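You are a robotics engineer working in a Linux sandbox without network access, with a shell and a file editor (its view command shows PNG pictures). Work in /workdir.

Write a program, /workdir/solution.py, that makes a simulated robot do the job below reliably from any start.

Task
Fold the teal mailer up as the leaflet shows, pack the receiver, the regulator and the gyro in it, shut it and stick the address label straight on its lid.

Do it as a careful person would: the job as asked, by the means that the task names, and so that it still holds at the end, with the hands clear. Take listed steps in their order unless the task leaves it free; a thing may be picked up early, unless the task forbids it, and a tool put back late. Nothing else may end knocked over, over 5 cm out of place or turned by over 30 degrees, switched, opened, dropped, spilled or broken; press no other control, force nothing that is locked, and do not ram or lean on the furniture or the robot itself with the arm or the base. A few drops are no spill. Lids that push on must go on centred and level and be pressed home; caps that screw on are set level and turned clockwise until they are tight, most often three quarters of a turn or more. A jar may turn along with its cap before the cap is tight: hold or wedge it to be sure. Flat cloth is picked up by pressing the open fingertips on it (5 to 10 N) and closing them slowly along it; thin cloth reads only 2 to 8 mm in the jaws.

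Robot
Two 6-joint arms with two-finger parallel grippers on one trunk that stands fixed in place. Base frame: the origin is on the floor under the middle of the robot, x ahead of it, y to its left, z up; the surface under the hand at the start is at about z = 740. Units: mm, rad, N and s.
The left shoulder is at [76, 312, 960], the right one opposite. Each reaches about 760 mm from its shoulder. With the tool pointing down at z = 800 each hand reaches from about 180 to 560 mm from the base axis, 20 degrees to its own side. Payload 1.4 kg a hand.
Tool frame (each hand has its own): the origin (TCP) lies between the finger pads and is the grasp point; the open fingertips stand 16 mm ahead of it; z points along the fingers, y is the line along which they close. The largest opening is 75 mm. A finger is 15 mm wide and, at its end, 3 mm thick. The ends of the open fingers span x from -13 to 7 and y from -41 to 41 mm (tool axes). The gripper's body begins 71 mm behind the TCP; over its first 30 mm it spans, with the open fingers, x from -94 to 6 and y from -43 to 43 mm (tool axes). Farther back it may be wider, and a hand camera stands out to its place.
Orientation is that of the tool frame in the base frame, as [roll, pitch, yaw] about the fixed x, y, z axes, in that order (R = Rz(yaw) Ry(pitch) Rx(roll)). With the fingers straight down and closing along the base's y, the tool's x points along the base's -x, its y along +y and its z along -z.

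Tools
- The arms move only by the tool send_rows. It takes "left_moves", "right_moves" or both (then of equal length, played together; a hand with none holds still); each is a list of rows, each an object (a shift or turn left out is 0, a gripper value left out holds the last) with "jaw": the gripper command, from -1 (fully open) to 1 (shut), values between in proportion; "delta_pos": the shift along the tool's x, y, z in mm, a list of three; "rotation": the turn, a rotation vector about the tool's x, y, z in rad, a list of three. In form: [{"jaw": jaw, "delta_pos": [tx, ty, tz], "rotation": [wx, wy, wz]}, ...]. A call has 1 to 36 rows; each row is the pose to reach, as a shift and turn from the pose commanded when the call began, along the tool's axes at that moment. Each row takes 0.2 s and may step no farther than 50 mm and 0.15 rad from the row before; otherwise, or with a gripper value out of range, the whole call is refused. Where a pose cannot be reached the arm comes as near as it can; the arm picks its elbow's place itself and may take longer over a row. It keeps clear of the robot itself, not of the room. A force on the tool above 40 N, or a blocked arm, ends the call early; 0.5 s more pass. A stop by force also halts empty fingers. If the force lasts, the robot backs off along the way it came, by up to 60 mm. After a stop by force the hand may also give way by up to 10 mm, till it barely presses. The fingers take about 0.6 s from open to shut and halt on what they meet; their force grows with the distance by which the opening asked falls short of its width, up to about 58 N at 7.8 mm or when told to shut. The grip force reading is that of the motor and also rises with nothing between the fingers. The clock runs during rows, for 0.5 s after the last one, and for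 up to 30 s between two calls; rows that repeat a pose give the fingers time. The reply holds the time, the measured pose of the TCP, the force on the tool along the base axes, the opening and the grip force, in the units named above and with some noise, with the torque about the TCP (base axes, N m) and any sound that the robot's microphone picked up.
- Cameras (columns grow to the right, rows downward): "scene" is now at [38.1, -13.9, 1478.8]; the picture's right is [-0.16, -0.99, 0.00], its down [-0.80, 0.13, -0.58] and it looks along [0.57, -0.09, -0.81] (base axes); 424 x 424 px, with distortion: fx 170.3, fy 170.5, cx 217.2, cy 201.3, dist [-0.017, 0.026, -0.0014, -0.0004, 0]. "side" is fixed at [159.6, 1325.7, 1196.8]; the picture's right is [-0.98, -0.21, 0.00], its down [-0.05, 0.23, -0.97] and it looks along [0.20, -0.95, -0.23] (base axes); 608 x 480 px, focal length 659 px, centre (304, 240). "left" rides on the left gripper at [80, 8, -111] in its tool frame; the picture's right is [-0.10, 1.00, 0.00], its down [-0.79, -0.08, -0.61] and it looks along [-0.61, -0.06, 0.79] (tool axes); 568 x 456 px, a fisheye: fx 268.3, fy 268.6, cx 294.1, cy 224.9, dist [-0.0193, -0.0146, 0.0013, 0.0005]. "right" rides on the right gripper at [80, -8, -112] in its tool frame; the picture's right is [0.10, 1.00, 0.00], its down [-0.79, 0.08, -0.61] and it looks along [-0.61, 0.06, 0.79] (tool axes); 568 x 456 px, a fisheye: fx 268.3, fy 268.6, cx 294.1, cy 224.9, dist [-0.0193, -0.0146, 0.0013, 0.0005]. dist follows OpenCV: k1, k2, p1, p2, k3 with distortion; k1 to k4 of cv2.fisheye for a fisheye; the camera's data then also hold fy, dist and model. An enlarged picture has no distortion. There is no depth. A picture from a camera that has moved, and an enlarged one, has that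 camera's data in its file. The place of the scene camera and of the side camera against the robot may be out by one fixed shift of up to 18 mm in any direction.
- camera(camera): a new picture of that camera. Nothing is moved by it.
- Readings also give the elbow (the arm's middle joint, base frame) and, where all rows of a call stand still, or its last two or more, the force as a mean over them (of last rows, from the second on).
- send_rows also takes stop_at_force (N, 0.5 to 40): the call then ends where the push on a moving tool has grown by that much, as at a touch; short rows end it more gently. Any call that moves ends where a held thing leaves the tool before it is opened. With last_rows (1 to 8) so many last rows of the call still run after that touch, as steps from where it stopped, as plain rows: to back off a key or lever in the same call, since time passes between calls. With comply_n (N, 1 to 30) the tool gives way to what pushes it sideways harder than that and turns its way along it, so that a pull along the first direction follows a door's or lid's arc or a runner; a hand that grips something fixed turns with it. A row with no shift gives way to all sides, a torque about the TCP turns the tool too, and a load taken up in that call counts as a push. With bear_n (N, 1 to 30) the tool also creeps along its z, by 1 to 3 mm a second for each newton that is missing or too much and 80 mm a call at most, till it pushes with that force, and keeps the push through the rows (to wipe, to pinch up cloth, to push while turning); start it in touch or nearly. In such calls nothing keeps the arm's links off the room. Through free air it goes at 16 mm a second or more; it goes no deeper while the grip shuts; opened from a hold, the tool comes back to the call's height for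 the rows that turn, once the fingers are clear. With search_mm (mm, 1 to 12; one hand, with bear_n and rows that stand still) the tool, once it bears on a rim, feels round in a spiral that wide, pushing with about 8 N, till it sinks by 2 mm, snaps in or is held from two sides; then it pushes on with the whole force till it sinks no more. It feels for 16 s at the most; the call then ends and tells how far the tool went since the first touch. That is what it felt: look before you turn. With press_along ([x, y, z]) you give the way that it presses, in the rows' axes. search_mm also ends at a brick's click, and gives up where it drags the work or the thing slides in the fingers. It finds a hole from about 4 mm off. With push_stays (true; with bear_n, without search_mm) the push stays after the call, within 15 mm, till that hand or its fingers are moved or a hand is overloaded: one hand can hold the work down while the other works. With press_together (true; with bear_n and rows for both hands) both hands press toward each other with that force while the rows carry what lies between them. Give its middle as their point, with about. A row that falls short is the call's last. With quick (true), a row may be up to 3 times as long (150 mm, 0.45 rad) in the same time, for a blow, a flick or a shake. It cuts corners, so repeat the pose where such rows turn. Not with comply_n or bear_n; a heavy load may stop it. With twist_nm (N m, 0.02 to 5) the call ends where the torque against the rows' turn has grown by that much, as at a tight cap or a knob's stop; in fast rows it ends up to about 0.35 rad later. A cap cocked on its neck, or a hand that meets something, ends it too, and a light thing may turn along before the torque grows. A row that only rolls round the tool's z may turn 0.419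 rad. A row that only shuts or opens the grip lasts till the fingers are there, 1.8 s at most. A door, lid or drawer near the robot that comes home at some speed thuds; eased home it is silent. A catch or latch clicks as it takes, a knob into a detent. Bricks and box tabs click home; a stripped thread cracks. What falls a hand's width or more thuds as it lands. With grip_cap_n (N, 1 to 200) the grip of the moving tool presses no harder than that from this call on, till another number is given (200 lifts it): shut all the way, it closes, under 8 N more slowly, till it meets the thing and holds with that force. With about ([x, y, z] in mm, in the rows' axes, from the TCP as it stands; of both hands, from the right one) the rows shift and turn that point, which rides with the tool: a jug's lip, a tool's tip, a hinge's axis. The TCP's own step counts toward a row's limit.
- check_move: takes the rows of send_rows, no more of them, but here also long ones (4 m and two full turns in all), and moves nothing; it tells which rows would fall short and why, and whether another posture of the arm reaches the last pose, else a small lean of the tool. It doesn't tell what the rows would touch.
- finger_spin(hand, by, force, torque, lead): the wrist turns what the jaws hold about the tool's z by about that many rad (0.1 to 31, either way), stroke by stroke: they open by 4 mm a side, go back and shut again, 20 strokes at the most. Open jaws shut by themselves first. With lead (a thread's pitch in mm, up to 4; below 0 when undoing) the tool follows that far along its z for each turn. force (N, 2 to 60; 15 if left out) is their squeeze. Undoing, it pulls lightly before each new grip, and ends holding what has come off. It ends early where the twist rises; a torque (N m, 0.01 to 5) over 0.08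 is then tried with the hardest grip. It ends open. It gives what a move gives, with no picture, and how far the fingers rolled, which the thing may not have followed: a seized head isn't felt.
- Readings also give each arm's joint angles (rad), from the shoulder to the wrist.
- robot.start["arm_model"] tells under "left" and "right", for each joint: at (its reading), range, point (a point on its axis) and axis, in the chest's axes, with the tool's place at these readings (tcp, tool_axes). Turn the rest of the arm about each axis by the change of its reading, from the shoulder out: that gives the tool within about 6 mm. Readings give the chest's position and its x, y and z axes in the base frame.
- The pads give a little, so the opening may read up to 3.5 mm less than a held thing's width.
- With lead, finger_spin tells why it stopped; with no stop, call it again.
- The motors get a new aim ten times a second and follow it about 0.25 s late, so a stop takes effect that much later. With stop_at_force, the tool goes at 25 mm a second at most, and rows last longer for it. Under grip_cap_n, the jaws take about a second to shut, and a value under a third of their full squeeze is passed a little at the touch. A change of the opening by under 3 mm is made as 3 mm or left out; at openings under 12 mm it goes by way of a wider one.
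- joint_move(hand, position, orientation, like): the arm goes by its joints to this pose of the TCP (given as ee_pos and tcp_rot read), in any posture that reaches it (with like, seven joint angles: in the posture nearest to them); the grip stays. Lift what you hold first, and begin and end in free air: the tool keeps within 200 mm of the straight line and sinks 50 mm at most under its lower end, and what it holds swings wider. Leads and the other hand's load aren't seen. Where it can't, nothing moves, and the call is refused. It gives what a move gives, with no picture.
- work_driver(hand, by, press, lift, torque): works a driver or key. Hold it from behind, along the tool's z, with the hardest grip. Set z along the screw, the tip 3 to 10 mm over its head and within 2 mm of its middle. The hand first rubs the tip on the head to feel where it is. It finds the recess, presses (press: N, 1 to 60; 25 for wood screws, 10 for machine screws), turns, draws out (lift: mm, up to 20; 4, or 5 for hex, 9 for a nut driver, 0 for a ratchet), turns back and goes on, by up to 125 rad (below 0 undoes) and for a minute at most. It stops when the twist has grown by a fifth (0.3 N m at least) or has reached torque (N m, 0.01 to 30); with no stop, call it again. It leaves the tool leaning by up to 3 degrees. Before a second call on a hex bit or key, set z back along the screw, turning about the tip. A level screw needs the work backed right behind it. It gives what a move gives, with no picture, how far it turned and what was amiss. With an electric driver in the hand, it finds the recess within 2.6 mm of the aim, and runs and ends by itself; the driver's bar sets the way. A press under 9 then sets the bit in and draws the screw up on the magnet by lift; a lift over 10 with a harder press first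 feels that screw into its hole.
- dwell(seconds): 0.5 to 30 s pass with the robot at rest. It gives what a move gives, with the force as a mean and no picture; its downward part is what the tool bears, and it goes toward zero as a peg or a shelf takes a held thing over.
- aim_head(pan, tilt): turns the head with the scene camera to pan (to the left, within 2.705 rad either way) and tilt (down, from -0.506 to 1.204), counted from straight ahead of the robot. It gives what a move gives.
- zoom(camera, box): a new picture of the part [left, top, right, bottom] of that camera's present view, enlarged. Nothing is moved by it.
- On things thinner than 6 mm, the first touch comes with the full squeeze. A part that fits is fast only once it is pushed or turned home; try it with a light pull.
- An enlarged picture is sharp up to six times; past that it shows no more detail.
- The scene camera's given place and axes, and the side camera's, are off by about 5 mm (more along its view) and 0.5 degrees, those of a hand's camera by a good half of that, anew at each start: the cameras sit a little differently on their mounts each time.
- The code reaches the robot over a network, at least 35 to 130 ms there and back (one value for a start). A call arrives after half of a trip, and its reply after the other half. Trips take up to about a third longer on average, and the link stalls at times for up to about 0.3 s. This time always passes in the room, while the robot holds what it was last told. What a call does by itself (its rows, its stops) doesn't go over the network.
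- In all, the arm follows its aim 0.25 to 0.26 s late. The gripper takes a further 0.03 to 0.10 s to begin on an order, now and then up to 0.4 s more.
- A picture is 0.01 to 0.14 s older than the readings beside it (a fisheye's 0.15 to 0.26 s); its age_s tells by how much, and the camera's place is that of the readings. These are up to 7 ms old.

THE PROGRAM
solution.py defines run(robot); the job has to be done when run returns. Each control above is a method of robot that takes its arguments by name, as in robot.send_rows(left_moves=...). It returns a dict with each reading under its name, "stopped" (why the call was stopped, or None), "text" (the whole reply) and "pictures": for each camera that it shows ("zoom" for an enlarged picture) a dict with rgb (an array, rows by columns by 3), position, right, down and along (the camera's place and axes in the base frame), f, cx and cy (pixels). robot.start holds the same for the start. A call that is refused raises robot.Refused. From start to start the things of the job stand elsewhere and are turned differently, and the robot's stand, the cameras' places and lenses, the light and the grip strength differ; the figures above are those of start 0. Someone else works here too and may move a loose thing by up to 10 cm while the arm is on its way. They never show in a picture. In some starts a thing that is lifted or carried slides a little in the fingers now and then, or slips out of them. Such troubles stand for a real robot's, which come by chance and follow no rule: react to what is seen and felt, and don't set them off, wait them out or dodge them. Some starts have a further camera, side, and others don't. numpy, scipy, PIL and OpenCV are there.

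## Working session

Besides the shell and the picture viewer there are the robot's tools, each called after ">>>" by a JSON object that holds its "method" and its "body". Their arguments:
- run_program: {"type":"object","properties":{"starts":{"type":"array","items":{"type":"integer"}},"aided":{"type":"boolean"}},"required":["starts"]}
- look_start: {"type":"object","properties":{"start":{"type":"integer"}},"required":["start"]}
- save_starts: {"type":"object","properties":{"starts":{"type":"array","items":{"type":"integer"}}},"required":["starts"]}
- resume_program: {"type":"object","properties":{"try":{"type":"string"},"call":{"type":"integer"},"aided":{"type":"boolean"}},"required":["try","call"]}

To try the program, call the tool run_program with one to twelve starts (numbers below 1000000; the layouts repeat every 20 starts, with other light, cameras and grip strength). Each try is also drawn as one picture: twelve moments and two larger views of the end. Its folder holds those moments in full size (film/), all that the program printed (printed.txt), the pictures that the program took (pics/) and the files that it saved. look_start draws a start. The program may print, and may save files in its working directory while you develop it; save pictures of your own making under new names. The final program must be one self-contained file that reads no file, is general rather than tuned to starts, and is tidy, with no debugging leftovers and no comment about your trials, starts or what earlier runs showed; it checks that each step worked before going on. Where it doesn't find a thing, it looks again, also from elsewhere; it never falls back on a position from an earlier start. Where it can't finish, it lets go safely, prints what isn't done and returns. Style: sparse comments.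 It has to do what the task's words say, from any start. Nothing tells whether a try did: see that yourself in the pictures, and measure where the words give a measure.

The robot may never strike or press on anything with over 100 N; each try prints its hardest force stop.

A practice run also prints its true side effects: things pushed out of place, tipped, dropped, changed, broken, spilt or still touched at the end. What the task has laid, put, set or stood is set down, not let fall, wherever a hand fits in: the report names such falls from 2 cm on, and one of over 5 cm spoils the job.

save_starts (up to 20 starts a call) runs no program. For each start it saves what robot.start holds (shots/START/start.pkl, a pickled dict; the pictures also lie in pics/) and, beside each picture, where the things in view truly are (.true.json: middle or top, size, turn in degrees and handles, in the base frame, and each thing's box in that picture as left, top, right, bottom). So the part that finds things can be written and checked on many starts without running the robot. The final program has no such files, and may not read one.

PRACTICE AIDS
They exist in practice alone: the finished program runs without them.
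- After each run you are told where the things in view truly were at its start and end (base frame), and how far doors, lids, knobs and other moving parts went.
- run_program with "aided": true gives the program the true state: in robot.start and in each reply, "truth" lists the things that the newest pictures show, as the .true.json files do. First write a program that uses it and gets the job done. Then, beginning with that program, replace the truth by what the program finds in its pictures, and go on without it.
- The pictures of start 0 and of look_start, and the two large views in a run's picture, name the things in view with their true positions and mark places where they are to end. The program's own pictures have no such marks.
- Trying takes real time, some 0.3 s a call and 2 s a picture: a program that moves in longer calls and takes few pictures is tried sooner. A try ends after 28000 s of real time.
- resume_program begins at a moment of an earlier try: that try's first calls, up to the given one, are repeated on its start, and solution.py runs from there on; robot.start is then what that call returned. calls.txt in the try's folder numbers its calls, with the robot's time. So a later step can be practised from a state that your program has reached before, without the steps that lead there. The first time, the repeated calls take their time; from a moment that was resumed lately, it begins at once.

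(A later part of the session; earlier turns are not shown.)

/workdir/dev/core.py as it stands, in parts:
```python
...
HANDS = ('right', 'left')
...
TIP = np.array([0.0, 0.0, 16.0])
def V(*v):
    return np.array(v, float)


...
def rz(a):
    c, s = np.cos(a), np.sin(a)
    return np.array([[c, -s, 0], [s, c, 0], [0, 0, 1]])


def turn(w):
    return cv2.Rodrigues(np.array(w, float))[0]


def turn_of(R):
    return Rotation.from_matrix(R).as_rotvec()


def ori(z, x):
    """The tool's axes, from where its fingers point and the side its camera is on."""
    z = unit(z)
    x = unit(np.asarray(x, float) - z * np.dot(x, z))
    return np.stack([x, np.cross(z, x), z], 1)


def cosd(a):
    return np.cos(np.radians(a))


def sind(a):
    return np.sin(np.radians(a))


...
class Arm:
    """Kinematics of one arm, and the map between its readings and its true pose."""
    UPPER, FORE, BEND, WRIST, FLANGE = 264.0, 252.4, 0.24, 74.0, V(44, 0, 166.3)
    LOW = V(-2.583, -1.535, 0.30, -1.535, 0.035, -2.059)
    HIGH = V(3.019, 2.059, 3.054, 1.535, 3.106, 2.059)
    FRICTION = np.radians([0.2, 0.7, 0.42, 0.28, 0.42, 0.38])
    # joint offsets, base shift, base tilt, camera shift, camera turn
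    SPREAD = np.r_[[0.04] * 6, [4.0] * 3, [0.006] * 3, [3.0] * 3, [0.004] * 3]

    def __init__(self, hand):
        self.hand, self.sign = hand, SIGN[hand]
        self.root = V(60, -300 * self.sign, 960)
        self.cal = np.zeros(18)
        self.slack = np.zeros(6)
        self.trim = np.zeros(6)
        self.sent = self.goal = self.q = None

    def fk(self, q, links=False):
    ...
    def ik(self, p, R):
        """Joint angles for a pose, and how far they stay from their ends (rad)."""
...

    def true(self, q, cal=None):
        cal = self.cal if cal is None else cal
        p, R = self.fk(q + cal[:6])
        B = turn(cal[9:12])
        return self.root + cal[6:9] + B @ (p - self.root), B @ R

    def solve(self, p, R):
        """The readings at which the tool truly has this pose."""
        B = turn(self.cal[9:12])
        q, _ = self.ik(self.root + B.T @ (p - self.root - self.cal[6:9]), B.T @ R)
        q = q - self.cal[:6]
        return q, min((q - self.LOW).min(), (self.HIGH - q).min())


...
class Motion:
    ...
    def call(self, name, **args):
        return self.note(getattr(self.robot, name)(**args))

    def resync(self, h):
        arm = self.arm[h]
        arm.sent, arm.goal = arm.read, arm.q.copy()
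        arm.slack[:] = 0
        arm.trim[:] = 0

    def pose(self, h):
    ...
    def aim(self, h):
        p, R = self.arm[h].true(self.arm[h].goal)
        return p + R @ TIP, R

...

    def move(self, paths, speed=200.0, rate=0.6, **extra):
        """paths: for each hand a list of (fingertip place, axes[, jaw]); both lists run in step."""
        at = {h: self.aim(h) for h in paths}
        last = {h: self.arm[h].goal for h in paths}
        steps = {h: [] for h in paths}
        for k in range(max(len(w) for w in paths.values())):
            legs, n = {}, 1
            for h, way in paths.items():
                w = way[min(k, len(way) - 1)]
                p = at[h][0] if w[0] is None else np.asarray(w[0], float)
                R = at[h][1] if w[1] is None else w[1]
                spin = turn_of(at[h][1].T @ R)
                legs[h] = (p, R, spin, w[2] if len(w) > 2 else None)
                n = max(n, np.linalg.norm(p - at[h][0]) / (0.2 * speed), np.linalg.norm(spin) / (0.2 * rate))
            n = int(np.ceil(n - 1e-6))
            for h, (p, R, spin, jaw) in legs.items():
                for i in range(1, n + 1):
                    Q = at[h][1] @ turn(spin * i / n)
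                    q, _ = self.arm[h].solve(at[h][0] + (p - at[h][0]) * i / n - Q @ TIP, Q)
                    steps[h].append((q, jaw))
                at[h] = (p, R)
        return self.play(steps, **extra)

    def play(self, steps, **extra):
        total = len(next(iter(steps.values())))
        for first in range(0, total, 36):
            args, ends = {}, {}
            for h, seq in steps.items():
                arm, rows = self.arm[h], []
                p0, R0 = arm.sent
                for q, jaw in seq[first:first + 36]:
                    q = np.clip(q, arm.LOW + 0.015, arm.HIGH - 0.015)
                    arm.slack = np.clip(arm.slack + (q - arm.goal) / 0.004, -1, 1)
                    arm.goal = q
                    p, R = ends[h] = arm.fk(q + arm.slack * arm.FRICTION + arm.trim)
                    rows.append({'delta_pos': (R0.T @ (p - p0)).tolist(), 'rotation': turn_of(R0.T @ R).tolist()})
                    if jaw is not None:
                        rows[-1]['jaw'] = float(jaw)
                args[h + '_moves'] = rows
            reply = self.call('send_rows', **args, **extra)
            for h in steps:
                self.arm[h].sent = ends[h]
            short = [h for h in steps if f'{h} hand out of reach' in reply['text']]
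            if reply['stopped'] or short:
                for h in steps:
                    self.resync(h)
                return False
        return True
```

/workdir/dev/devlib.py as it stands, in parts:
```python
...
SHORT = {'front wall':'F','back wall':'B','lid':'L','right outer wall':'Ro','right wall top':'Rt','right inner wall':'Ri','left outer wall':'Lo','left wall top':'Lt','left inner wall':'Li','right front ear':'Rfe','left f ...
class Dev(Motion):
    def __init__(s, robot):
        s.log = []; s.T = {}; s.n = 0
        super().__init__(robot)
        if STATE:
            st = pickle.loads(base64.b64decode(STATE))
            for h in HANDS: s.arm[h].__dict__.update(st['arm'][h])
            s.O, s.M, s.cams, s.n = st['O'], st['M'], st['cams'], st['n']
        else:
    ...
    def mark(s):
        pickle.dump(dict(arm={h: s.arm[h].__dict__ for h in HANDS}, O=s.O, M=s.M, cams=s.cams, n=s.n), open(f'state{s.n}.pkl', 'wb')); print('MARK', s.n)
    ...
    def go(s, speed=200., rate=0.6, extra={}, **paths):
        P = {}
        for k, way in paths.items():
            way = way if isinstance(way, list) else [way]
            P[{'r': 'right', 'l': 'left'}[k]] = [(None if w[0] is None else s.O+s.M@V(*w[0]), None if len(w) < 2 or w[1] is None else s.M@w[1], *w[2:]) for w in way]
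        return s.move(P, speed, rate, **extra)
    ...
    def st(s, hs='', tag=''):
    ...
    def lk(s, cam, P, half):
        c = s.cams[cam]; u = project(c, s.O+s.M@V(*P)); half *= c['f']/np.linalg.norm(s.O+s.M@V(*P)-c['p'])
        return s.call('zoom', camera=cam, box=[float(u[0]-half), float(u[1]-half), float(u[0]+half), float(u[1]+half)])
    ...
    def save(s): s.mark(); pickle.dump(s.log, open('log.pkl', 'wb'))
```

>>> {"method": "run_program", "body": {"starts": [12], "aided": true}}

```text
start 12: the program ran to its end; ended at 132 s after 46 calls; force stops 0; side effects: ml box is still touched; picture: runs/010_start12/film.png
truly, at the start (base frame, mm): teal mailer middle [411.0, -11.0, 741.0], turned -71.0 degrees; receiver middle [618.0, 360.0, 752.0], turned -156.0 degrees; teal mailer inside top [415.0, -10.0, 743.0], turned -71.0 degrees; regulator middle [584.0, 427.0, 753.0], turned -149.0 degrees; gyro middle [652.0, 294.0, 752.0], turned -147.0 degrees; address label middle [442.0, -373.0, 815.0], turned -59.0 degrees; sunscreen middle [365.0, 585.0, 781.0], turned -100.0 degrees; stopwatch middle [364.0, 666.0, 748.0], turned -75.0 degrees; label feeder middle [483.0, -348.0, 777.0], turned -59.0 degrees; field tray middle [495.0, 630.0, 755.0], turned 0.0 degrees; teal mailer right front ear middle [365.0, -147.0, 741.0], turned to -0.0 degrees (shut 90.0, open 0.0); teal mailer right inner wall middle [473.0, -195.0, 741.0], turned to 0.0 degrees (shut 90.0, open 0.0); teal mailer right wall top middle [462.0, -163.0, 741.0], turned to 0.0 degrees (shut 90.0, open 0.0); teal mailer right outer wall middle [451.0, -129.0, 741.0], turned to -0.0 degrees (shut 90.0, open 0.0); teal mailer front wall middle [328.0, -39.0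, 741.0], turned to 0.0 degrees (shut 90.0, open 0.0)
truly, at the end (base frame, mm): teal mailer middle [415.0, -14.0, 741.0], turned -70.0 degrees; receiver middle [618.0, 360.0, 752.0], turned -156.0 degrees; teal mailer inside top [419.0, -13.0, 743.0], turned -70.0 degrees; regulator middle [584.0, 427.0, 753.0], turned -149.0 degrees; gyro middle [652.0, 294.0, 752.0], turned -147.0 degrees; address label middle [442.0, -373.0, 815.0], turned -59.0 degrees; teal mailer left outer wall middle [372.0, 103.0, 742.0], turned to 0.0 degrees (shut 90.0, open 0.0); teal mailer left back ear middle [457.0, 123.0, 742.0], turned to 0.0 degrees (shut 90.0, open 0.0); teal mailer left wall top middle [360.0, 136.0, 742.0], turned to -0.0 degrees (shut 90.0, open 0.0); teal mailer back wall middle [498.0, 16.0, 741.0], turned to 0.0 degrees (shut 90.0, open 0.0); teal mailer front wall middle [332.0, -44.0, 742.0], turned to 1.0 degrees (shut 90.0, open 0.0); teal mailer right front ear middle [373.0, -152.0, 742.0], turned to -0.0 degrees (shut 90.0, open 0.0); teal mailer left inner wall middle [349.0, 168.0, 742.0], turned to -0.0 degrees (shut 90.0, open 0.0); teal mailer left front ear middle [294.0, 64.0, 742.0], turned to -0.0 degrees (shut 90.0, open 0.0); teal mailer left lid wing middle [543.0, 144.0, 741.0], turned to 0.0 degrees (shut 90.0, open 0.0); teal mailer lid middle [579.0, 45.0, 742.0], turned to -0.0 degrees (shut 90.0, open 0.0)
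truly, parts that move: teal mailer right front ear turns from 90 (shut) to 0 (open) degrees: -0 at the start, -0 to -0 on the way, -0 at the end; teal mailer right inner wall turns from 90 (shut) to 0 (open) degrees: 0 at the start, 0 to 0 on the way, 0 at the end; teal mailer right wall top turns from 90 (shut) to 0 (open) degrees: 0 at the start, 0 to 0 on the way, -0 at the end; teal mailer right outer wall turns from 90 (shut) to 0 (open) degrees: -0 at the start, -0 to -0 on the way, -0 at the end; teal mailer front wall turns from 90 (shut) to 0 (open) degrees: 0 at the start, 0 to 1.5 on the way, 1 at the end; teal mailer left outer wall turns from 90 (shut) to 0 (open) degrees: -0 at the start, -0 to -0 on the way, 0 at the end; teal mailer left back ear turns from 90 (shut) to 0 (open) degrees: 0 at the start, 0 to 0 on the way, 0 at the end; teal mailer back wall turns from 90 (shut) to 0 (open) degrees: -0 at the start, -0 to -0 on the way, 0 at the end
[2]   r[  62 -128   10] d[-2  2  2] F[-1  0  1] l[-68  33  18] d[-2  2 -3] F[-1 -1  1] box[0 0 1] 0 t0 
[3]   r[  61 -129   -1] d[-1  3  0] F[ 1 -2  4] l[-69  31   2] d[ -1   4 -18] F[-4 -2 10] box[0 0 1] 0 t0 
[4]   r[  62 -125    0] d[-2 14 -1] F[-1 -4  3] box[0 0 1] 0 t0 
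[5]   r[  62 -122    0] d[-2 11  2] F[ 0  0 -2] box[0 0 1] 0 t0 
[6]   r[  62 -122    3] d[-2 11  2] F[ 0 -1 -1] box[0 0 1] 0 t0 
[7] 15  r[  61 -117    9] d[-1  5  1] F[0 0 0] box[0 1 1] 0 t0 
[8] 30  r[  59 -108   22] d[1 2 1] F[ 1 -1 -1] box[0 1 1] 0 t0 
[9] 45  r[  59 -100   34] d[1 2 1] F[ 1 -2 -1] box[0 1 1] 0 t0 
[10] rel  r[  60 -140   40] d[0 2 2] F[1 0 0] box[0 1 1] 0 t0 
[11] dwell  r[  60 -141   40] d[0 3 1] F[ 0  1 -1] box[1 1 1] 0 t0 
[15] 15  r[  59 -113   11] d[ 1  2 -1] F[0 0 0] box[2 3 1] 1 t0 
[16] 30  r[  58 -109   24] d[2 3 0] F[ 0  0 -1] box[2 3 1] 1 t0 
[17] 45  r[ 57 -99  36] d[ 3  1 -1] F[ 0 -1  0] box[3 2 1] 1 t0 
[18] 60  r[ 58 -88  44] d[ 2  2 -1] F[ 1 -2 -1] box[3 2 1] 1 t0 
[19] 75  r[ 59 -75  48] d[1 1 0] F[ 0 -1  1] box[3 2 1] 1 t0 
[20] 90  r[ 59 -60  49] d[1 1 1] F[ 1 -2  1] box[3 2 1] 1 t0 
[22] rel  r[  59 -133   57] d[1 0 1] F[-1  3  0] box[3 2 1] 1 t0 
[23] dwell  r[  59 -133   56] d[1 1 1] F[0 1 0] box[3 2 1] 1 t0 
[25] 50  r[ 59 -96  37] d[1 2 1] F[ 1 -2  1] box[3 2 1] 1 t0 
[26] 70  r[ 60 -79  47] d[0 1 0] F[ 0 -2  0] box[3 2 1] 1 t0 
[27] 90  r[ 60 -61  50] d[0 2 1] F[ 0 -1  0] box[3 2 1] 1 t0 
[28] 105  r[ 60 -47  48] d[0 1 1] F[ 0 -3  1] box[3 2 1] 1 t0 
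[29] 120  r[ 59 -33  43] d[1 0 0] F[ 1 -3  1] box[3 2 1] 1 t0 
[30] 135  r[ 59 -22  35] d[1 1 0] F[ 0 -2  1] box[3 2 1] 1 t0 
[32] rel  r[  59 -120   69] d[ 1 -1  0] F[ 0  2 -1] box[3 2 1] 1 t0 
[33] dwell  r[  59 -120   69] d[1 0 0] F[-1  3 -1] box[3 2 1] 1 t0 
[35] 70  r[ 59 -79  46] d[1 1 2] F[ 0 -2  0] box[3 2 1] 1 t0 
[36] 90  r[ 59 -60  49] d[1 0 1] F[ 0 -2  0] box[3 2 1] 1 t0 
[37] 105  r[ 60 -46  47] d[0 1 1] F[ 0 -2  0] box[3 2 1] 1 t0 
[38] 120  r[ 59 -33  43] d[1 0 0] F[ 1 -1  0] box[3 3 1] 1 t0 
[39] 135  r[ 60 -21  34] d[0 0 1] F[ 0 -2  0] box[3 3 1] 1 t0 
[40] 150  r[ 58 -13  23] d[2 0 0] F[ 0 -1  1] box[3 3 1] 1 t0 
[41] 160  r[58 -9 15] d[2 1 0] F[ 1 -3  1] box[3 3 1] 1 t0 
[43] rel  r[  58 -122   70] d[ 2  1 -1] F[0 2 0] box[4 3 1] 1 t0 
[44] dwell  r[  58 -122   70] d[ 2  1 -1] F[-1  1  0] box[4 3 1] 1 t0 
[45] dwell  r[  58 -123   70] d[2 2 0] F[0 0 0] box[4 3 1] 1 t0 
MARK 46
```

```bash
cd /workdir; cat > dev/e3.py <<'EOF'
def run(robot):
    b = Dev(robot)
    VL = ori((0.3,0,-0.87),(0,-1,0))
    VR = ori((-0.2,0.45,-1),(1,0,0))
    b.go(r=((60,-135,150),VR,1), l=((-70,35,150),VL,1))
    b.go(r=((60,-124,12),), l=((-70,35,15),))
    b.go(r=((60,-124,0),), l=((-70,35,-20),), speed=20); b.st('rl')
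    def arc(a, r, d=5): return ((60,-56.5-r*cosd(a)-d*sind(a), 1.5+r*sind(a)-d*cosd(a)),)
    b.go(r=((60,-100,0),), speed=10); b.st('r')
    b.go(r=((60,-100,4),), speed=3); b.st('r')
    b.go(r=((60,-100,8),), speed=3); b.st('r')
    b.go(r=((60,-100,14),), speed=5); b.st('r')
    for a in (30,45):
        b.go(r=arc(a,50), speed=30); b.st('r', a)
    b.go(r=[arc(30,50), arc(15,52)], speed=40); b.st('r', 'rel')
    for a in (60,90):
        b.go(r=[arc(a-30,50),arc(a-15,50),arc(a,50)], speed=40); b.st('r', a)
    b.lk('side', (0,0,30), 150)
    b.go(r=[arc(70,55), arc(50,60), arc(30,60)], speed=40); b.st('r', 'rel')
    b.call('dwell', seconds=10); b.st('r', 'dwell')
    b.go(r=[arc(a,50) for a in (50,70,90,105,120,135)], speed=40); b.st('r', 135)
    b.lk('side', (0,0,30), 150)
    b.go(r=[arc(110,55), arc(80,60), arc(40,60)], speed=40); b.st('r', 'rel')
    b.call('dwell', seconds=10); b.st('r', 'dwell')
    b.go(r=[arc(a,50) for a in (50,70,90,105,120,135,150,165)], speed=40); b.st('r', 165)
    b.lk('side', (0,0,30), 150)
    b.go(r=[arc(140,55), arc(110,60), arc(80,60), arc(50,60)], speed=40); b.st('r', 'rel')
    b.call('dwell', seconds=10); b.st('r', 'dwell')
    b.call('dwell', seconds=30); b.st('r', 'dwell')
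    b.lk('side', (0,0,30), 150)
    b.save()
EOF
./mk dev/e3.py
```

```text
(no output)
```

>>> {"method": "run_program", "body": {"starts": [12], "aided": true}}

```text
start 12: the program ran to its end; ended at 103 s after 25 calls; force stops 0; side effects: ml box is still touched; picture: runs/011_start12/film.png
truly, at the start (base frame, mm): teal mailer middle [411.0, -11.0, 741.0], turned -71.0 degrees; receiver middle [618.0, 360.0, 752.0], turned -156.0 degrees; teal mailer inside top [415.0, -10.0, 743.0], turned -71.0 degrees; regulator middle [584.0, 427.0, 753.0], turned -149.0 degrees; gyro middle [652.0, 294.0, 752.0], turned -147.0 degrees; address label middle [442.0, -373.0, 815.0], turned -59.0 degrees; sunscreen middle [365.0, 585.0, 781.0], turned -100.0 degrees; stopwatch middle [364.0, 666.0, 748.0], turned -75.0 degrees; label feeder middle [483.0, -348.0, 777.0], turned -59.0 degrees; field tray middle [495.0, 630.0, 755.0], turned 0.0 degrees; teal mailer right front ear middle [365.0, -147.0, 741.0], turned to -0.0 degrees (shut 90.0, open 0.0); teal mailer right inner wall middle [473.0, -195.0, 741.0], turned to 0.0 degrees (shut 90.0, open 0.0); teal mailer right wall top middle [462.0, -163.0, 741.0], turned to 0.0 degrees (shut 90.0, open 0.0); teal mailer right outer wall middle [451.0, -129.0, 741.0], turned to -0.0 degrees (shut 90.0, open 0.0); teal mailer front wall middle [328.0, -39.0, 741.0], turned to 0.0 degrees (shut 90.0, open 0.0)
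truly, at the end (base frame, mm): teal mailer middle [413.0, -14.0, 741.0], turned -71.0 degrees; receiver middle [618.0, 360.0, 752.0], turned -156.0 degrees; teal mailer inside top [417.0, -13.0, 743.0], turned -71.0 degrees; regulator middle [584.0, 427.0, 753.0], turned -149.0 degrees; gyro middle [652.0, 294.0, 752.0], turned -147.0 degrees; address label middle [442.0, -373.0, 815.0], turned -59.0 degrees; teal mailer left outer wall middle [373.0, 104.0, 742.0], turned to 0.0 degrees (shut 90.0, open 0.0); teal mailer left back ear middle [458.0, 122.0, 742.0], turned to 0.0 degrees (shut 90.0, open 0.0); teal mailer right front ear middle [369.0, -151.0, 742.0], turned to 0.0 degrees (shut 90.0, open 0.0); teal mailer front wall middle [330.0, -43.0, 742.0], turned to -0.0 degrees (shut 90.0, open 0.0); teal mailer left wall top middle [361.0, 137.0, 742.0], turned to -0.0 degrees (shut 90.0, open 0.0); teal mailer back wall middle [497.0, 14.0, 741.0], turned to 0.0 degrees (shut 90.0, open 0.0); teal mailer left inner wall middle [350.0, 169.0, 742.0], turned to -0.0 degrees (shut 90.0, open 0.0); teal mailer left front ear middle [294.0, 66.0, 742.0], turned to 0.0 degrees (shut 90.0, open 0.0); teal mailer right outer wall middle [454.0, -133.0, 742.0], turned to 0.0 degrees (shut 90.0, open 0.0); teal mailer left lid wing middle [544.0, 142.0, 741.0], turned to 0.0 degrees (shut 90.0, open 0.0)
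truly, parts that move: teal mailer right front ear turns from 90 (shut) to 0 (open) degrees: -0 at the start, -0 to -0 on the way, 0 at the end; teal mailer right inner wall turns from 90 (shut) to 0 (open) degrees: 0 at the start, 0 to 0 on the way, 0 at the end; teal mailer right wall top turns from 90 (shut) to 0 (open) degrees: 0 at the start, 0 to 0 on the way, -0 at the end; teal mailer right outer wall turns from 90 (shut) to 0 (open) degrees: -0 at the start, -0 to 0.1 on the way, 0 at the end; teal mailer front wall turns from 90 (shut) to 0 (open) degrees: 0 at the start, 0 to 0 on the way, -0 at the end; teal mailer left outer wall turns from 90 (shut) to 0 (open) degrees: -0 at the start, -0 to -0 on the way, 0 at the end; teal mailer left back ear turns from 90 (shut) to 0 (open) degrees: 0 at the start, 0 to 0 on the way, 0 at the end; teal mailer left wall top turns from 90 (shut) to 0 (open) degrees: 0 at the start, 0 to 0 on the way, -0 at the end
[3]   r[  62 -128    0] d[-2  4  0] F[ 1 -4  6] l[-69  32   2] d[ -1   3 -22] F[-6 -2 12] box[0 0 1] 0 t0 
[4]   r[  63 -126   -1] d[-3 26  1] F[ -2 -15  21] box[0 0 1] 0 t0 
[5]   r[  63 -126    0] d[-3 26  4] F[  0 -10  10] box[1 0 1] 0 t0 
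[6]   r[  62 -120    2] d[-2 20  6] F[-1 -2  0] box[1 1 2] 0 t0 
[7]   r[  58 -101   13] d[2 1 1] F[-1  0  0] box[1 1 1] 0 t0 
[8] 30  r[  58 -100   23] d[ 2 -2 -1] F[-1  1  0] box[1 1 1] 0 t0 
[9] 45  r[ 58 -96  33] d[2 1 1] F[ 0 -1 -1] box[1 1 1] 0 t0 
[10] rel  r[  61 -112    8] d[-1  4  3] F[0 1 1] box[1 1 1] 0 t0 
[11] 60  r[ 60 -85  44] d[ 0 -1 -1] F[ 0 -1 -2] box[1 1 1] 0 t0 
[12] 90  r[ 60 -63  50] d[0 1 2] F[ 0 -3  0] box[1 1 1] 0 t0 
[14] rel  r[  61 -114   25] d[-1  3  2] F[1 0 1] box[1 1 1] 0 t0 
[15] dwell  r[  61 -114   25] d[-1  3  2] F[0 1 1] box[2 0 1] 0 t0 
[16] 135  r[ 58 -25  40] d[2 0 1] F[ 1 -3  1] box[2 0 1] 0 t0 
[18] rel  r[  60 -107   36] d[0 1 0] F[0 1 0] box[3 1 1] 0 t0 
[19] dwell  r[  60 -107   36] d[0 2 0] F[0 0 0] box[3 1 1] 0 t0 
[20] 165  r[ 60 -11  17] d[0 1 2] F[ 0 -1  1] box[3 1 1] 0 t0 
[22] rel  r[ 60 -99  45] d[ 0  0 -1] F[-1  2 -2] box[3 1 1] 0 t0 
[23] dwell  r[ 60 -99  45] d[ 0  1 -1] F[-1  1  0] box[3 1 1] 0 t0 
[24] dwell  r[  60 -100   45] d[ 0  1 -1] F[ 1  1 -1] box[3 1 1] 0 t0 
MARK 25
```

```bash
cd /workdir; cat > dev/t5.py <<'EOF'
import sys,pickle; sys.path.insert(0,'/workdir/dev')
from core import *
np.set_printoptions(precision=2,suppress=True,linewidth=200)
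def jac(a,q):
    p,R=a.fk(q); J=[]
    for e in np.eye(6)*1e-5:
        p1,R1=a.fk(q+e); J.append(np.r_[(p1-p)/1000,turn_of(R1@R.T)]/1e-5)
    return np.array(J).T
X=[];Y=[]
for run,st in(('005_start0',0),('007_start12',12),('009_start12',12),('010_start12',12),('011_start12',12)):
    s0=pickle.load(open(f'/workdir/shots/{st}/start.pkl','rb'))
    P=lambda r,h:(V(*r[h+'_ee_pos']),Rotation.from_euler('xyz',r[h+'_tcp_rot']).as_matrix())
    cmd={h:P(s0,h) for h in HANDS}
    for n,k,r in pickle.load(open(f'/workdir/runs/{run}/log.pkl','rb')):
        if n!='send_rows': continue
        for h in HANDS:
            a=Arm(h)
            if h+'_moves' not in k: continue
            p0,R0=cmd[h]; w=k[h+'_moves'][-1]; cmd[h]=(p0+R0@w['delta_pos'],R0@turn(w['rotation']))
            q=a.ik(*P(r,h))[0]; d=a.ik(*cmd[h])[0]-q
            X.append(d); Y.append(-jac(a,q).T@np.r_[r[h+'_force'],r[h+'_moment']])
X=np.array(X);Y=np.array(Y)
for j in range(6):
    k=X[:,j]@Y[:,j]/(X[:,j]@X[:,j]); i=np.argsort(-np.abs(X[:,j]))[:6]
    print(j,k,(Y[:,j]-k*X[:,j]).std(),np.degrees(X[i,j]),Y[i,j]/X[i,j])
EOF
python3 dev/t5.py
```

```text
0 36.18850953783424 0.24831292870142968 [-1.36 -0.99  0.81 -0.74  0.72  0.71] [80.76 53.54 72.82 41.16 59.21 74.88]
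1 30.05611852505563 0.5876708488398799 [3.46 3.15 2.98 2.77 2.6  2.49] [62.6  62.15 61.71 52.98 50.01 95.34]
2 50.32051559907816 0.47879639736892193 [-1.25 -1.19 -1.12  1.08 -1.04 -1.04] [ 15.24  83.02  10.82  91.29 115.36  55.5 ]
3 12.03523600609122 0.39468607847173853 [-6.48 -5.81 -5.64 -3.88 -3.39 -3.34] [14.03 14.28 12.76  5.76 19.86 18.79]
4 11.699058013934366 0.1175292530917847 [-2.85  2.32 -2.24 -1.95 -1.93 -1.92] [12.61 16.81 13.4  14.13 13.4  12.65]
5 10.472870038940338 0.06117851591340445 [-1.51 -1.41 -1.28  1.23 -1.2  -1.03] [13.74 13.06 10.21  9.94  4.81 14.53]
```

```bash
cd /workdir; python3 - <<'EOF'
s=open('/workdir/dev/core.py').read()
s=s.replace("""    # joint offsets, base shift""","""    STIFF = V(80, 80, 80, 11, 11, 11) * 1000
    # joint offsets, base shift""")
s=s.replace("""        self.sent = self.goal = self.q = None
""","""        self.push = np.zeros(3)
        self.sent = self.goal = self.drive = self.q = None
""")
s=s.replace("""    def true(self, q, cal=None):""","""    def jacobian(self, q):
        \"\"\"How the fingertips move with each joint.\"\"\"
        p, R, shoulder, elbow, wrist, hub, motor = self.fk(q, True)
        across = rz(self.sign * q[0])[:, 1]
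        axes = np.array([V(0, 0, self.sign), across, across, across, motor * self.sign, R[:, 2] * self.sign])
        return np.cross(axes, p + R @ TIP - np.array([self.root, shoulder, elbow, wrist, hub, hub])).T

    def true(self, q, cal=None):""")
s=s.replace("""        arm.sent, arm.goal = arm.read, arm.q.copy()
        arm.slack[:] = 0
        arm.trim[:] = 0
""","""        arm.sent, arm.goal, arm.drive = arm.read, arm.q, arm.q
        arm.slack, arm.trim, arm.push = np.zeros(6), np.zeros(6), np.zeros(3)
""")
a=s.index("    def move(self"); b=s.index("    def play(")
s=s[:a]+'''    def move(self, paths, speed=200.0, rate=0.6, **extra):
        """paths: for each hand a list of (fingertip place, axes, jaw, force); None keeps a value."""
        at = {h: (*self.aim(h), self.arm[h].push) for h in paths}
        steps = {h: [] for h in paths}
        for k in range(max(len(w) for w in paths.values())):
            legs, n = {}, 1
            for h, way in paths.items():
                p, R, jaw, F = (*way[min(k, len(way) - 1)], None, None, None)[:4]
                p, R, F = (old if new is None else np.asarray(new, float) for old, new in zip(at[h], (p, R, F)))
                spin = turn_of(at[h][1].T @ R)
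                legs[h] = (p, R, F, spin, jaw)
                n = max(n, np.linalg.norm(p - at[h][0]) / (0.2 * speed), np.linalg.norm(spin) / (0.2 * rate),
                        np.linalg.norm(F - at[h][2]) / 2)
            n = int(np.ceil(n - 1e-6))
            for h, (p, R, F, spin, jaw) in legs.items():
                p0, R0, F0 = at[h]
                for t in np.arange(1, n + 1) / n:
                    Q = R0 @ turn(spin * t)
                    q, _ = self.arm[h].solve(p0 + (p - p0) * t - Q @ TIP, Q)
                    steps[h].append((q, jaw, F0 + (F - F0) * t))
                at[h] = (p, R, F)
        return self.play(steps, **extra)

'''+s[b:]
s=s.replace("""                for q, jaw in seq[first:first + 36]:
                    q = np.clip(q, arm.LOW + 0.015, arm.HIGH - 0.015)
                    arm.slack = np.clip(arm.slack + (q - arm.goal) / 0.004, -1, 1)
                    arm.goal = q
                    p, R = ends[h] = arm.fk(q + arm.slack * arm.FRICTION + arm.trim)
""","""                for q, jaw, force in seq[first:first + 36]:
                    drive = q + arm.jacobian(q).T @ force / arm.STIFF
                    arm.slack = np.clip(arm.slack + (drive - arm.drive) / 0.004, -1, 1)
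                    arm.goal, arm.drive, arm.push = q, drive, force
                    p, R = ends[h] = arm.fk(np.clip(drive + arm.slack * arm.FRICTION + arm.trim,
                                                    arm.LOW + 0.003, arm.HIGH - 0.003))
""")
open('/workdir/dev/core.py','w').write(s)
s=open('/workdir/dev/devlib.py').read()
s=s.replace("s.M@w[1], *w[2:]) for","s.M@w[1], w[2] if len(w) > 2 else None, s.M@V(*w[3]) if len(w) > 3 and w[3] is not None else None) for")
s=s.replace("class Dev","def W(p=None, R=None, jaw=None, F=None): return (p, R, jaw, F)\nclass Dev")
open('/workdir/dev/devlib.py','w').write(s)
s=open('/workdir/dev/e3.py').read()
a=s.index("    b.go(r=((60,-124,12)"); b=s.index("    for a in (30,45)")
s=s[:a]+'''    b.go(r=((60,-127,12),), l=((-70,35,15),))
    b.go(r=((60,-127,1),), l=((-70,35,2),), speed=10); b.st('rl')
    b.go(l=W(F=(0,0,-12))); b.st('rl')
    def arc(a, r, d=5): return ((60,-56.5-r*cosd(a)-d*sind(a), 1.5+r*sind(a)-d*cosd(a)),)
    b.go(r=W((60,-119,1)), speed=5); b.st('r')
    b.go(r=W(F=(0,2,0)), speed=5); b.st('r')
    b.go(r=W(F=(0,4,0)), speed=5); b.st('r')
    b.go(r=W(F=(0,4,1)), speed=5); b.st('r')
    b.go(r=W(F=(0,4,2)), speed=5); b.st('r')
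    b.go(r=W((60,-119,6)), speed=5); b.st('r')
    b.go(r=W((60,-118,14)), speed=5); b.st('r')
    b.go(r=W(F=(0,1,1)), speed=5); b.st('r')
    b.go(r=W(arc(20,50)[0],F=(0,0,0)), speed=5); b.st('r')
'''+s[b:]
open('/workdir/dev/e3.py','w').write(s)
EOF
./mk dev/e3.py
```

```text
(no output)
```

>>> {"method": "run_program", "body": {"starts": [12], "aided": true}}

```text
start 12: the program ran to its end; ended at 110 s after 31 calls; force stops 0; side effects: ml box is still touched; picture: runs/012_start12/film.png
truly, at the start (base frame, mm): teal mailer middle [411.0, -11.0, 741.0], turned -71.0 degrees; receiver middle [618.0, 360.0, 752.0], turned -156.0 degrees; teal mailer inside top [415.0, -10.0, 743.0], turned -71.0 degrees; regulator middle [584.0, 427.0, 753.0], turned -149.0 degrees; gyro middle [652.0, 294.0, 752.0], turned -147.0 degrees; address label middle [442.0, -373.0, 815.0], turned -59.0 degrees; sunscreen middle [365.0, 585.0, 781.0], turned -100.0 degrees; stopwatch middle [364.0, 666.0, 748.0], turned -75.0 degrees; label feeder middle [483.0, -348.0, 777.0], turned -59.0 degrees; field tray middle [495.0, 630.0, 755.0], turned 0.0 degrees; teal mailer right front ear middle [365.0, -147.0, 741.0], turned to -0.0 degrees (shut 90.0, open 0.0); teal mailer right inner wall middle [473.0, -195.0, 741.0], turned to 0.0 degrees (shut 90.0, open 0.0); teal mailer right wall top middle [462.0, -163.0, 741.0], turned to 0.0 degrees (shut 90.0, open 0.0); teal mailer right outer wall middle [451.0, -129.0, 741.0], turned to -0.0 degrees (shut 90.0, open 0.0); teal mailer front wall middle [328.0, -39.0, 741.0], turned to 0.0 degrees (shut 90.0, open 0.0)
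truly, at the end (base frame, mm): teal mailer middle [411.0, -11.0, 741.0], turned -71.0 degrees; receiver middle [618.0, 360.0, 752.0], turned -156.0 degrees; teal mailer inside top [415.0, -10.0, 743.0], turned -71.0 degrees; regulator middle [584.0, 427.0, 753.0], turned -149.0 degrees; gyro middle [652.0, 294.0, 752.0], turned -147.0 degrees; address label middle [442.0, -373.0, 815.0], turned -59.0 degrees; teal mailer left outer wall middle [371.0, 107.0, 742.0], turned to 0.0 degrees (shut 90.0, open 0.0); teal mailer left back ear middle [456.0, 125.0, 742.0], turned to 0.0 degrees (shut 90.0, open 0.0); teal mailer right front ear middle [365.0, -148.0, 742.0], turned to -0.0 degrees (shut 90.0, open 0.0); teal mailer front wall middle [328.0, -39.0, 742.0], turned to -0.0 degrees (shut 90.0, open 0.0); teal mailer left wall top middle [360.0, 140.0, 742.0], turned to -0.0 degrees (shut 90.0, open 0.0); teal mailer back wall middle [494.0, 17.0, 741.0], turned to 0.0 degrees (shut 90.0, open 0.0); teal mailer left inner wall middle [349.0, 173.0, 742.0], turned to -0.0 degrees (shut 90.0, open 0.0); teal mailer left front ear middle [292.0, 70.0, 741.0], turned to 0.0 degrees (shut 90.0, open 0.0); teal mailer right outer wall middle [451.0, -130.0, 742.0], turned to -0.0 degrees (shut 90.0, open 0.0); teal mailer left lid wing middle [543.0, 144.0, 741.0], turned to 0.0 degrees (shut 90.0, open 0.0)
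truly, parts that move: teal mailer right front ear turns from 90 (shut) to 0 (open) degrees: -0 at the start, -0 to -0 on the way, -0 at the end; teal mailer right inner wall turns from 90 (shut) to 0 (open) degrees: 0 at the start, 0 to 0 on the way, 0 at the end; teal mailer right wall top turns from 90 (shut) to 0 (open) degrees: 0 at the start, 0 to 0 on the way, -0 at the end; teal mailer right outer wall turns from 90 (shut) to 0 (open) degrees: -0 at the start, -0 to -0 on the way, -0 at the end; teal mailer front wall turns from 90 (shut) to 0 (open) degrees: 0 at the start, 0 to 0 on the way, -0 at the end; teal mailer left outer wall turns from 90 (shut) to 0 (open) degrees: -0 at the start, -0 to -0 on the way, 0 at the end; teal mailer left back ear turns from 90 (shut) to 0 (open) degrees: 0 at the start, 0 to 0 on the way, 0 at the end; teal mailer left wall top turns from 90 (shut) to 0 (open) degrees: 0 at the start, 0 to 0 on the way, -0 at the end
[3]   r[  62 -130    0] d[-2  3  1] F[ 1 -3  6] l[-70  32   3] d[ 0  3 -1] F[1 0 1] box[0 0 1] 0 t0 
[4]   r[  62 -130    0] d[-2  3  1] F[-1 -2  3] l[-72  32   1] d[2 3 1] F[ 0  1 16] box[0 0 1] 0 t0 
[5]   r[  62 -129    0] d[-2 10  1] F[ 0 -6 10] box[0 0 1] 0 t0 
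[6]   r[  55 -107   11] d[  5 -12 -10] F[ 0 -2  0] box[0 0 1] 0 t0 
[7]   r[ 52 -87  21] d[  8 -32 -20] F[ 0 -1  0] box[0 0 1] 0 t0 
[8]   r[ 52 -83  24] d[  8 -36 -23] F[1 0 0] box[0 0 1] 0 t0 
[9]   r[ 51 -80  26] d[  9 -39 -25] F[-1  0 -2] box[0 0 1] 0 t0 
[10]   r[ 51 -80  32] d[  9 -39 -26] F[ 0  0 -2] box[0 0 1] 0 t0 
[11]   r[ 52 -80  40] d[  8 -38 -26] F[-1  0 -2] box[0 0 1] 0 t0 
[12]   r[  56 -107   20] d[  4 -11  -6] F[0 1 1] box[0 0 1] 0 t0 
[13]   r[  60 -107   12] d[0 2 1] F[ 1 -1  1] box[0 0 1] 0 t0 
[14] 30  r[  59 -101   24] d[ 1 -1 -2] F[ 0  0 -1] box[0 0 1] 0 t0 
[15] 45  r[ 59 -96  34] d[ 1  1 -1] F[-1 -1 -1] box[0 0 1] 0 t0 
[16] rel  r[  62 -111    8] d[-2  3  2] F[0 0 1] box[0 0 1] 0 t0 
[17] 60  r[ 60 -86  43] d[ 0  0 -1] F[ 0  0 -1] box[0 0 1] 0 t0 
[18] 90  r[ 59 -62  50] d[1 1 2] F[ 0 -2  0] box[0 0 1] 0 t0 
[20] rel  r[  61 -114   25] d[-1  3  3] F[0 0 0] box[0 0 1] 0 t0 
[21] dwell  r[  61 -114   24] d[-1  3  3] F[1 0 1] box[0 0 1] 0 t0 
[22] 135  r[ 60 -26  38] d[0 1 2] F[ 1 -2  1] box[0 0 1] 0 t0 
[24] rel  r[  60 -107   37] d[ 0  1 -1] F[-1  2  0] box[0 0 1] 0 t0 
[25] dwell  r[  61 -108   37] d[-1  2  0] F[0 2 0] box[0 0 1] 0 t0 
[26] 165  r[ 61 -11  18] d[-1  1  2] F[ 0 -1  0] box[0 0 1] 0 t0 
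[28] rel  r[ 60 -99  44] d[0 1 0] F[-1  1 -1] box[0 0 1] 0 t0 
[29] dwell  r[  60 -100   44] d[0 1 1] F[1 1 0] box[0 0 1] 0 t0 
[30] dwell  r[  60 -101   44] d[0 2 0] F[-1  1  0] box[0 0 1] 0 t0 
MARK 31
```

```bash
cd /workdir; python3 - <<'EOF'
s=open('/workdir/dev/e3.py').read()
s=s.replace("VR = ori((-0.2,0.45,-1),(1,0,0))","VR = ori((0,0,-1),(1,0,0))")
s=s.replace("b.go(r=((60,-127,1),)","b.go(r=((60,-127,-1),)").replace("""    b.go(r=W((60,-119,1)), speed=5); b.st('r')
""","""    b.go(r=W((60,-116,-1)), speed=5); b.st('r')
    b.go(r=W((60,-116,1)), speed=2); b.st('r')
    b.go(r=W((60,-122,0),F=(0,1,0)), speed=20); b.st('r')
""").replace("W((60,-119,6))","W((60,-122,6))").replace("W((60,-118,14))","W((60,-120,14))")
s=s.replace("""    b.go(r=W(F=(0,1,1)), speed=5); b.st('r')
    b.go(r=W(arc(20,50)[0],F=(0,0,0)), speed=5); b.st('r')
    for a in (30,45):
        b.go(r=arc(a,50), speed=30); b.st('r', a)
    b.go(r=[arc(30,50), arc(15,52)], speed=40); b.st('r', 'rel')
""","""    b.mark()
    for a in (25,35,45,60):
        b.go(r=W(arc(a,62,2)[0],F=(0,4*cosd(a)+2*sind(a),2*cosd(a)-4*sind(a))), speed=20); b.st('r', a)
    b.go(r=W(arc(60,55)[0],F=(0,0,0)), speed=20); b.st('r', a)
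    b.go(r=[arc(45,55), arc(30,58)], speed=40); b.st('r', 'rel')
""").replace("for a in (60,90):","for a in (90,):").replace("(60,","(75,").replace("arc(75,55)","arc(60,55)")
open('/workdir/dev/e3.py','w').write(s)
EOF
./mk dev/e3.py
```

```text
(no output)
```

>>> {"method": "run_program", "body": {"starts": [12], "aided": true}}

```text
start 12: the program ran to its end; ended at 112 s after 33 calls; force stops 0; side effects: ml box is still touched; picture: runs/013_start12/film.png
truly, at the start (base frame, mm): teal mailer middle [411.0, -11.0, 741.0], turned -71.0 degrees; receiver middle [618.0, 360.0, 752.0], turned -156.0 degrees; teal mailer inside top [415.0, -10.0, 743.0], turned -71.0 degrees; regulator middle [584.0, 427.0, 753.0], turned -149.0 degrees; gyro middle [652.0, 294.0, 752.0], turned -147.0 degrees; address label middle [442.0, -373.0, 815.0], turned -59.0 degrees; sunscreen middle [365.0, 585.0, 781.0], turned -100.0 degrees; stopwatch middle [364.0, 666.0, 748.0], turned -75.0 degrees; label feeder middle [483.0, -348.0, 777.0], turned -59.0 degrees; field tray middle [495.0, 630.0, 755.0], turned 0.0 degrees; teal mailer right front ear middle [365.0, -147.0, 741.0], turned to -0.0 degrees (shut 90.0, open 0.0); teal mailer right inner wall middle [473.0, -195.0, 741.0], turned to 0.0 degrees (shut 90.0, open 0.0); teal mailer right wall top middle [462.0, -163.0, 741.0], turned to 0.0 degrees (shut 90.0, open 0.0); teal mailer right outer wall middle [451.0, -129.0, 741.0], turned to -0.0 degrees (shut 90.0, open 0.0); teal mailer front wall middle [328.0, -39.0, 741.0], turned to 0.0 degrees (shut 90.0, open 0.0)
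truly, at the end (base frame, mm): teal mailer middle [416.0, -12.0, 741.0], turned -69.0 degrees; receiver middle [618.0, 360.0, 752.0], turned -156.0 degrees; teal mailer inside top [419.0, -10.0, 743.0], turned -69.0 degrees; regulator middle [584.0, 427.0, 753.0], turned -149.0 degrees; gyro middle [652.0, 294.0, 752.0], turned -147.0 degrees; address label middle [442.0, -373.0, 815.0], turned -59.0 degrees; teal mailer left outer wall middle [371.0, 105.0, 742.0], turned to 0.0 degrees (shut 90.0, open 0.0); teal mailer left back ear middle [455.0, 127.0, 742.0], turned to 0.0 degrees (shut 90.0, open 0.0); teal mailer right front ear middle [376.0, -150.0, 742.0], turned to -0.0 degrees (shut 90.0, open 0.0); teal mailer front wall middle [334.0, -43.0, 742.0], turned to 0.8 degrees (shut 90.0, open 0.0); teal mailer left wall top middle [358.0, 137.0, 742.0], turned to -0.0 degrees (shut 90.0, open 0.0); teal mailer back wall middle [498.0, 20.0, 741.0], turned to 0.0 degrees (shut 90.0, open 0.0); teal mailer left inner wall middle [346.0, 169.0, 742.0], turned to -0.0 degrees (shut 90.0, open 0.0); teal mailer left front ear middle [293.0, 64.0, 742.0], turned to -0.0 degrees (shut 90.0, open 0.0); teal mailer right outer wall middle [461.0, -128.0, 742.0], turned to -0.0 degrees (shut 90.0, open 0.0); teal mailer left lid wing middle [541.0, 150.0, 741.0], turned to 0.0 degrees (shut 90.0, open 0.0)
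truly, parts that move: teal mailer right front ear turns from 90 (shut) to 0 (open) degrees: -0 at the start, -0 to -0 on the way, -0 at the end; teal mailer right inner wall turns from 90 (shut) to 0 (open) degrees: 0 at the start, 0 to 0 on the way, 0 at the end; teal mailer right wall top turns from 90 (shut) to 0 (open) degrees: 0 at the start, 0 to 0 on the way, -0 at the end; teal mailer right outer wall turns from 90 (shut) to 0 (open) degrees: -0 at the start, -0 to -0 on the way, -0 at the end; teal mailer front wall turns from 90 (shut) to 0 (open) degrees: 0 at the start, 0 to 4.1 on the way, 0.8 at the end; teal mailer left outer wall turns from 90 (shut) to 0 (open) degrees: -0 at the start, -0 to -0 on the way, 0 at the end; teal mailer left back ear turns from 90 (shut) to 0 (open) degrees: 0 at the start, 0 to 0 on the way, 0 at the end; teal mailer back wall turns from 90 (shut) to 0 (open) degrees: -0 at the start, -0 to -0 on the way, 0 at the end
[3]   r[  75 -130   -2] d[0 3 1] F[0 0 3] l[-69  33   3] d[-1  2 -1] F[0 0 2] box[0 0 1] 0 t0 
[4]   r[  75 -130   -2] d[0 3 1] F[0 1 2] l[-71  33   1] d[1 2 1] F[ 1  1 13] box[0 0 1] 0 t0 
[5]   r[  75 -123   -1] d[0 7 0] F[ 0 -3  1] box[0 0 1] 0 t0 
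[6]   r[  75 -123   -1] d[0 7 2] F[ 0 -1 -1] box[0 0 1] 0 t0 
[7]   r[  74 -123   -1] d[1 1 1] F[-1  1 -1] box[0 0 1] 0 t0 
[8]   r[  75 -121    0] d[ 0 -1  0] F[ 1 -1 -1] box[0 1 1] 0 t0 
[9]   r[  78 -117    1] d[-3 -5 -1] F[ 0 -2 -2] box[1 3 2] 1 t0 F=2
[10]   r[  80 -116    2] d[-5 -6 -2] F[ 1 -4 -1] box[1 3 1] 1 t0 F=2
[11]   r[  80 -114    4] d[-5 -8 -4] F[ 1 -2 -4] box[2 3 1] 2 t0 F=4
[12]   r[ 70 -87  17] d[  5 -35 -11] F[-1  0 -1] box[3 4 1] 2 t0 
[13]   r[ 70 -85  25] d[  5 -35 -11] F[ 0  0 -2] box[3 4 1] 2 t0 
MARK 13
[14] 25  r[ 69 -78  35] d[  6 -36  -9] F[-1 -1 -1] box[3 4 1] 2 t0 
[15] 35  r[ 67 -75  43] d[  8 -34  -8] F[-1  0 -1] box[3 4 1] 2 t0 
[16] 45  r[ 67 -69  51] d[  8 -33  -7] F[ 1  0 -1] box[3 4 1] 2 t0 
[17] 60  r[ 69 -64  55] d[  6 -25   0] F[ 0 -2  0] box[3 4 1] 2 t0 
[18] 60  r[ 76 -91  46] d[-1  3  1] F[-1  2  0] box[3 4 1] 2 t0 
[19] rel  r[  75 -111   26] d[0 1 1] F[0 1 0] box[3 4 1] 2 t0 
[20] 90  r[ 73 -62  49] d[2 1 3] F[ 1 -2  0] box[3 4 1] 2 t0 
[22] rel  r[  75 -112   26] d[0 1 1] F[-2  2  1] box[3 4 1] 2 t0 
[23] dwell  r[  74 -113   26] d[1 2 1] F[ 0 -1  0] box[3 4 1] 2 t0 
[24] 135  r[ 75 -26  40] d[0 1 0] F[ 1 -4  0] box[3 4 1] 2 t0 
[26] rel  r[  73 -108   36] d[2 2 0] F[ 0  3 -1] box[3 4 1] 2 t0 
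[27] dwell  r[  73 -108   36] d[2 3 0] F[0 1 0] box[3 4 1] 2 t0 
[28] 165  r[ 74 -11  20] d[ 1  1 -1] F[ 1 -3  1] box[3 4 1] 2 t0 
[30] rel  r[  74 -100   44] d[1 1 0] F[-1  3 -1] box[3 4 1] 2 t0 
[31] dwell  r[  74 -101   44] d[1 2 0] F[0 1 0] box[3 4 1] 2 t0 
[32] dwell  r[  74 -101   44] d[1 3 0] F[-1  1  0] box[3 4 1] 2 t0 
MARK 33
```

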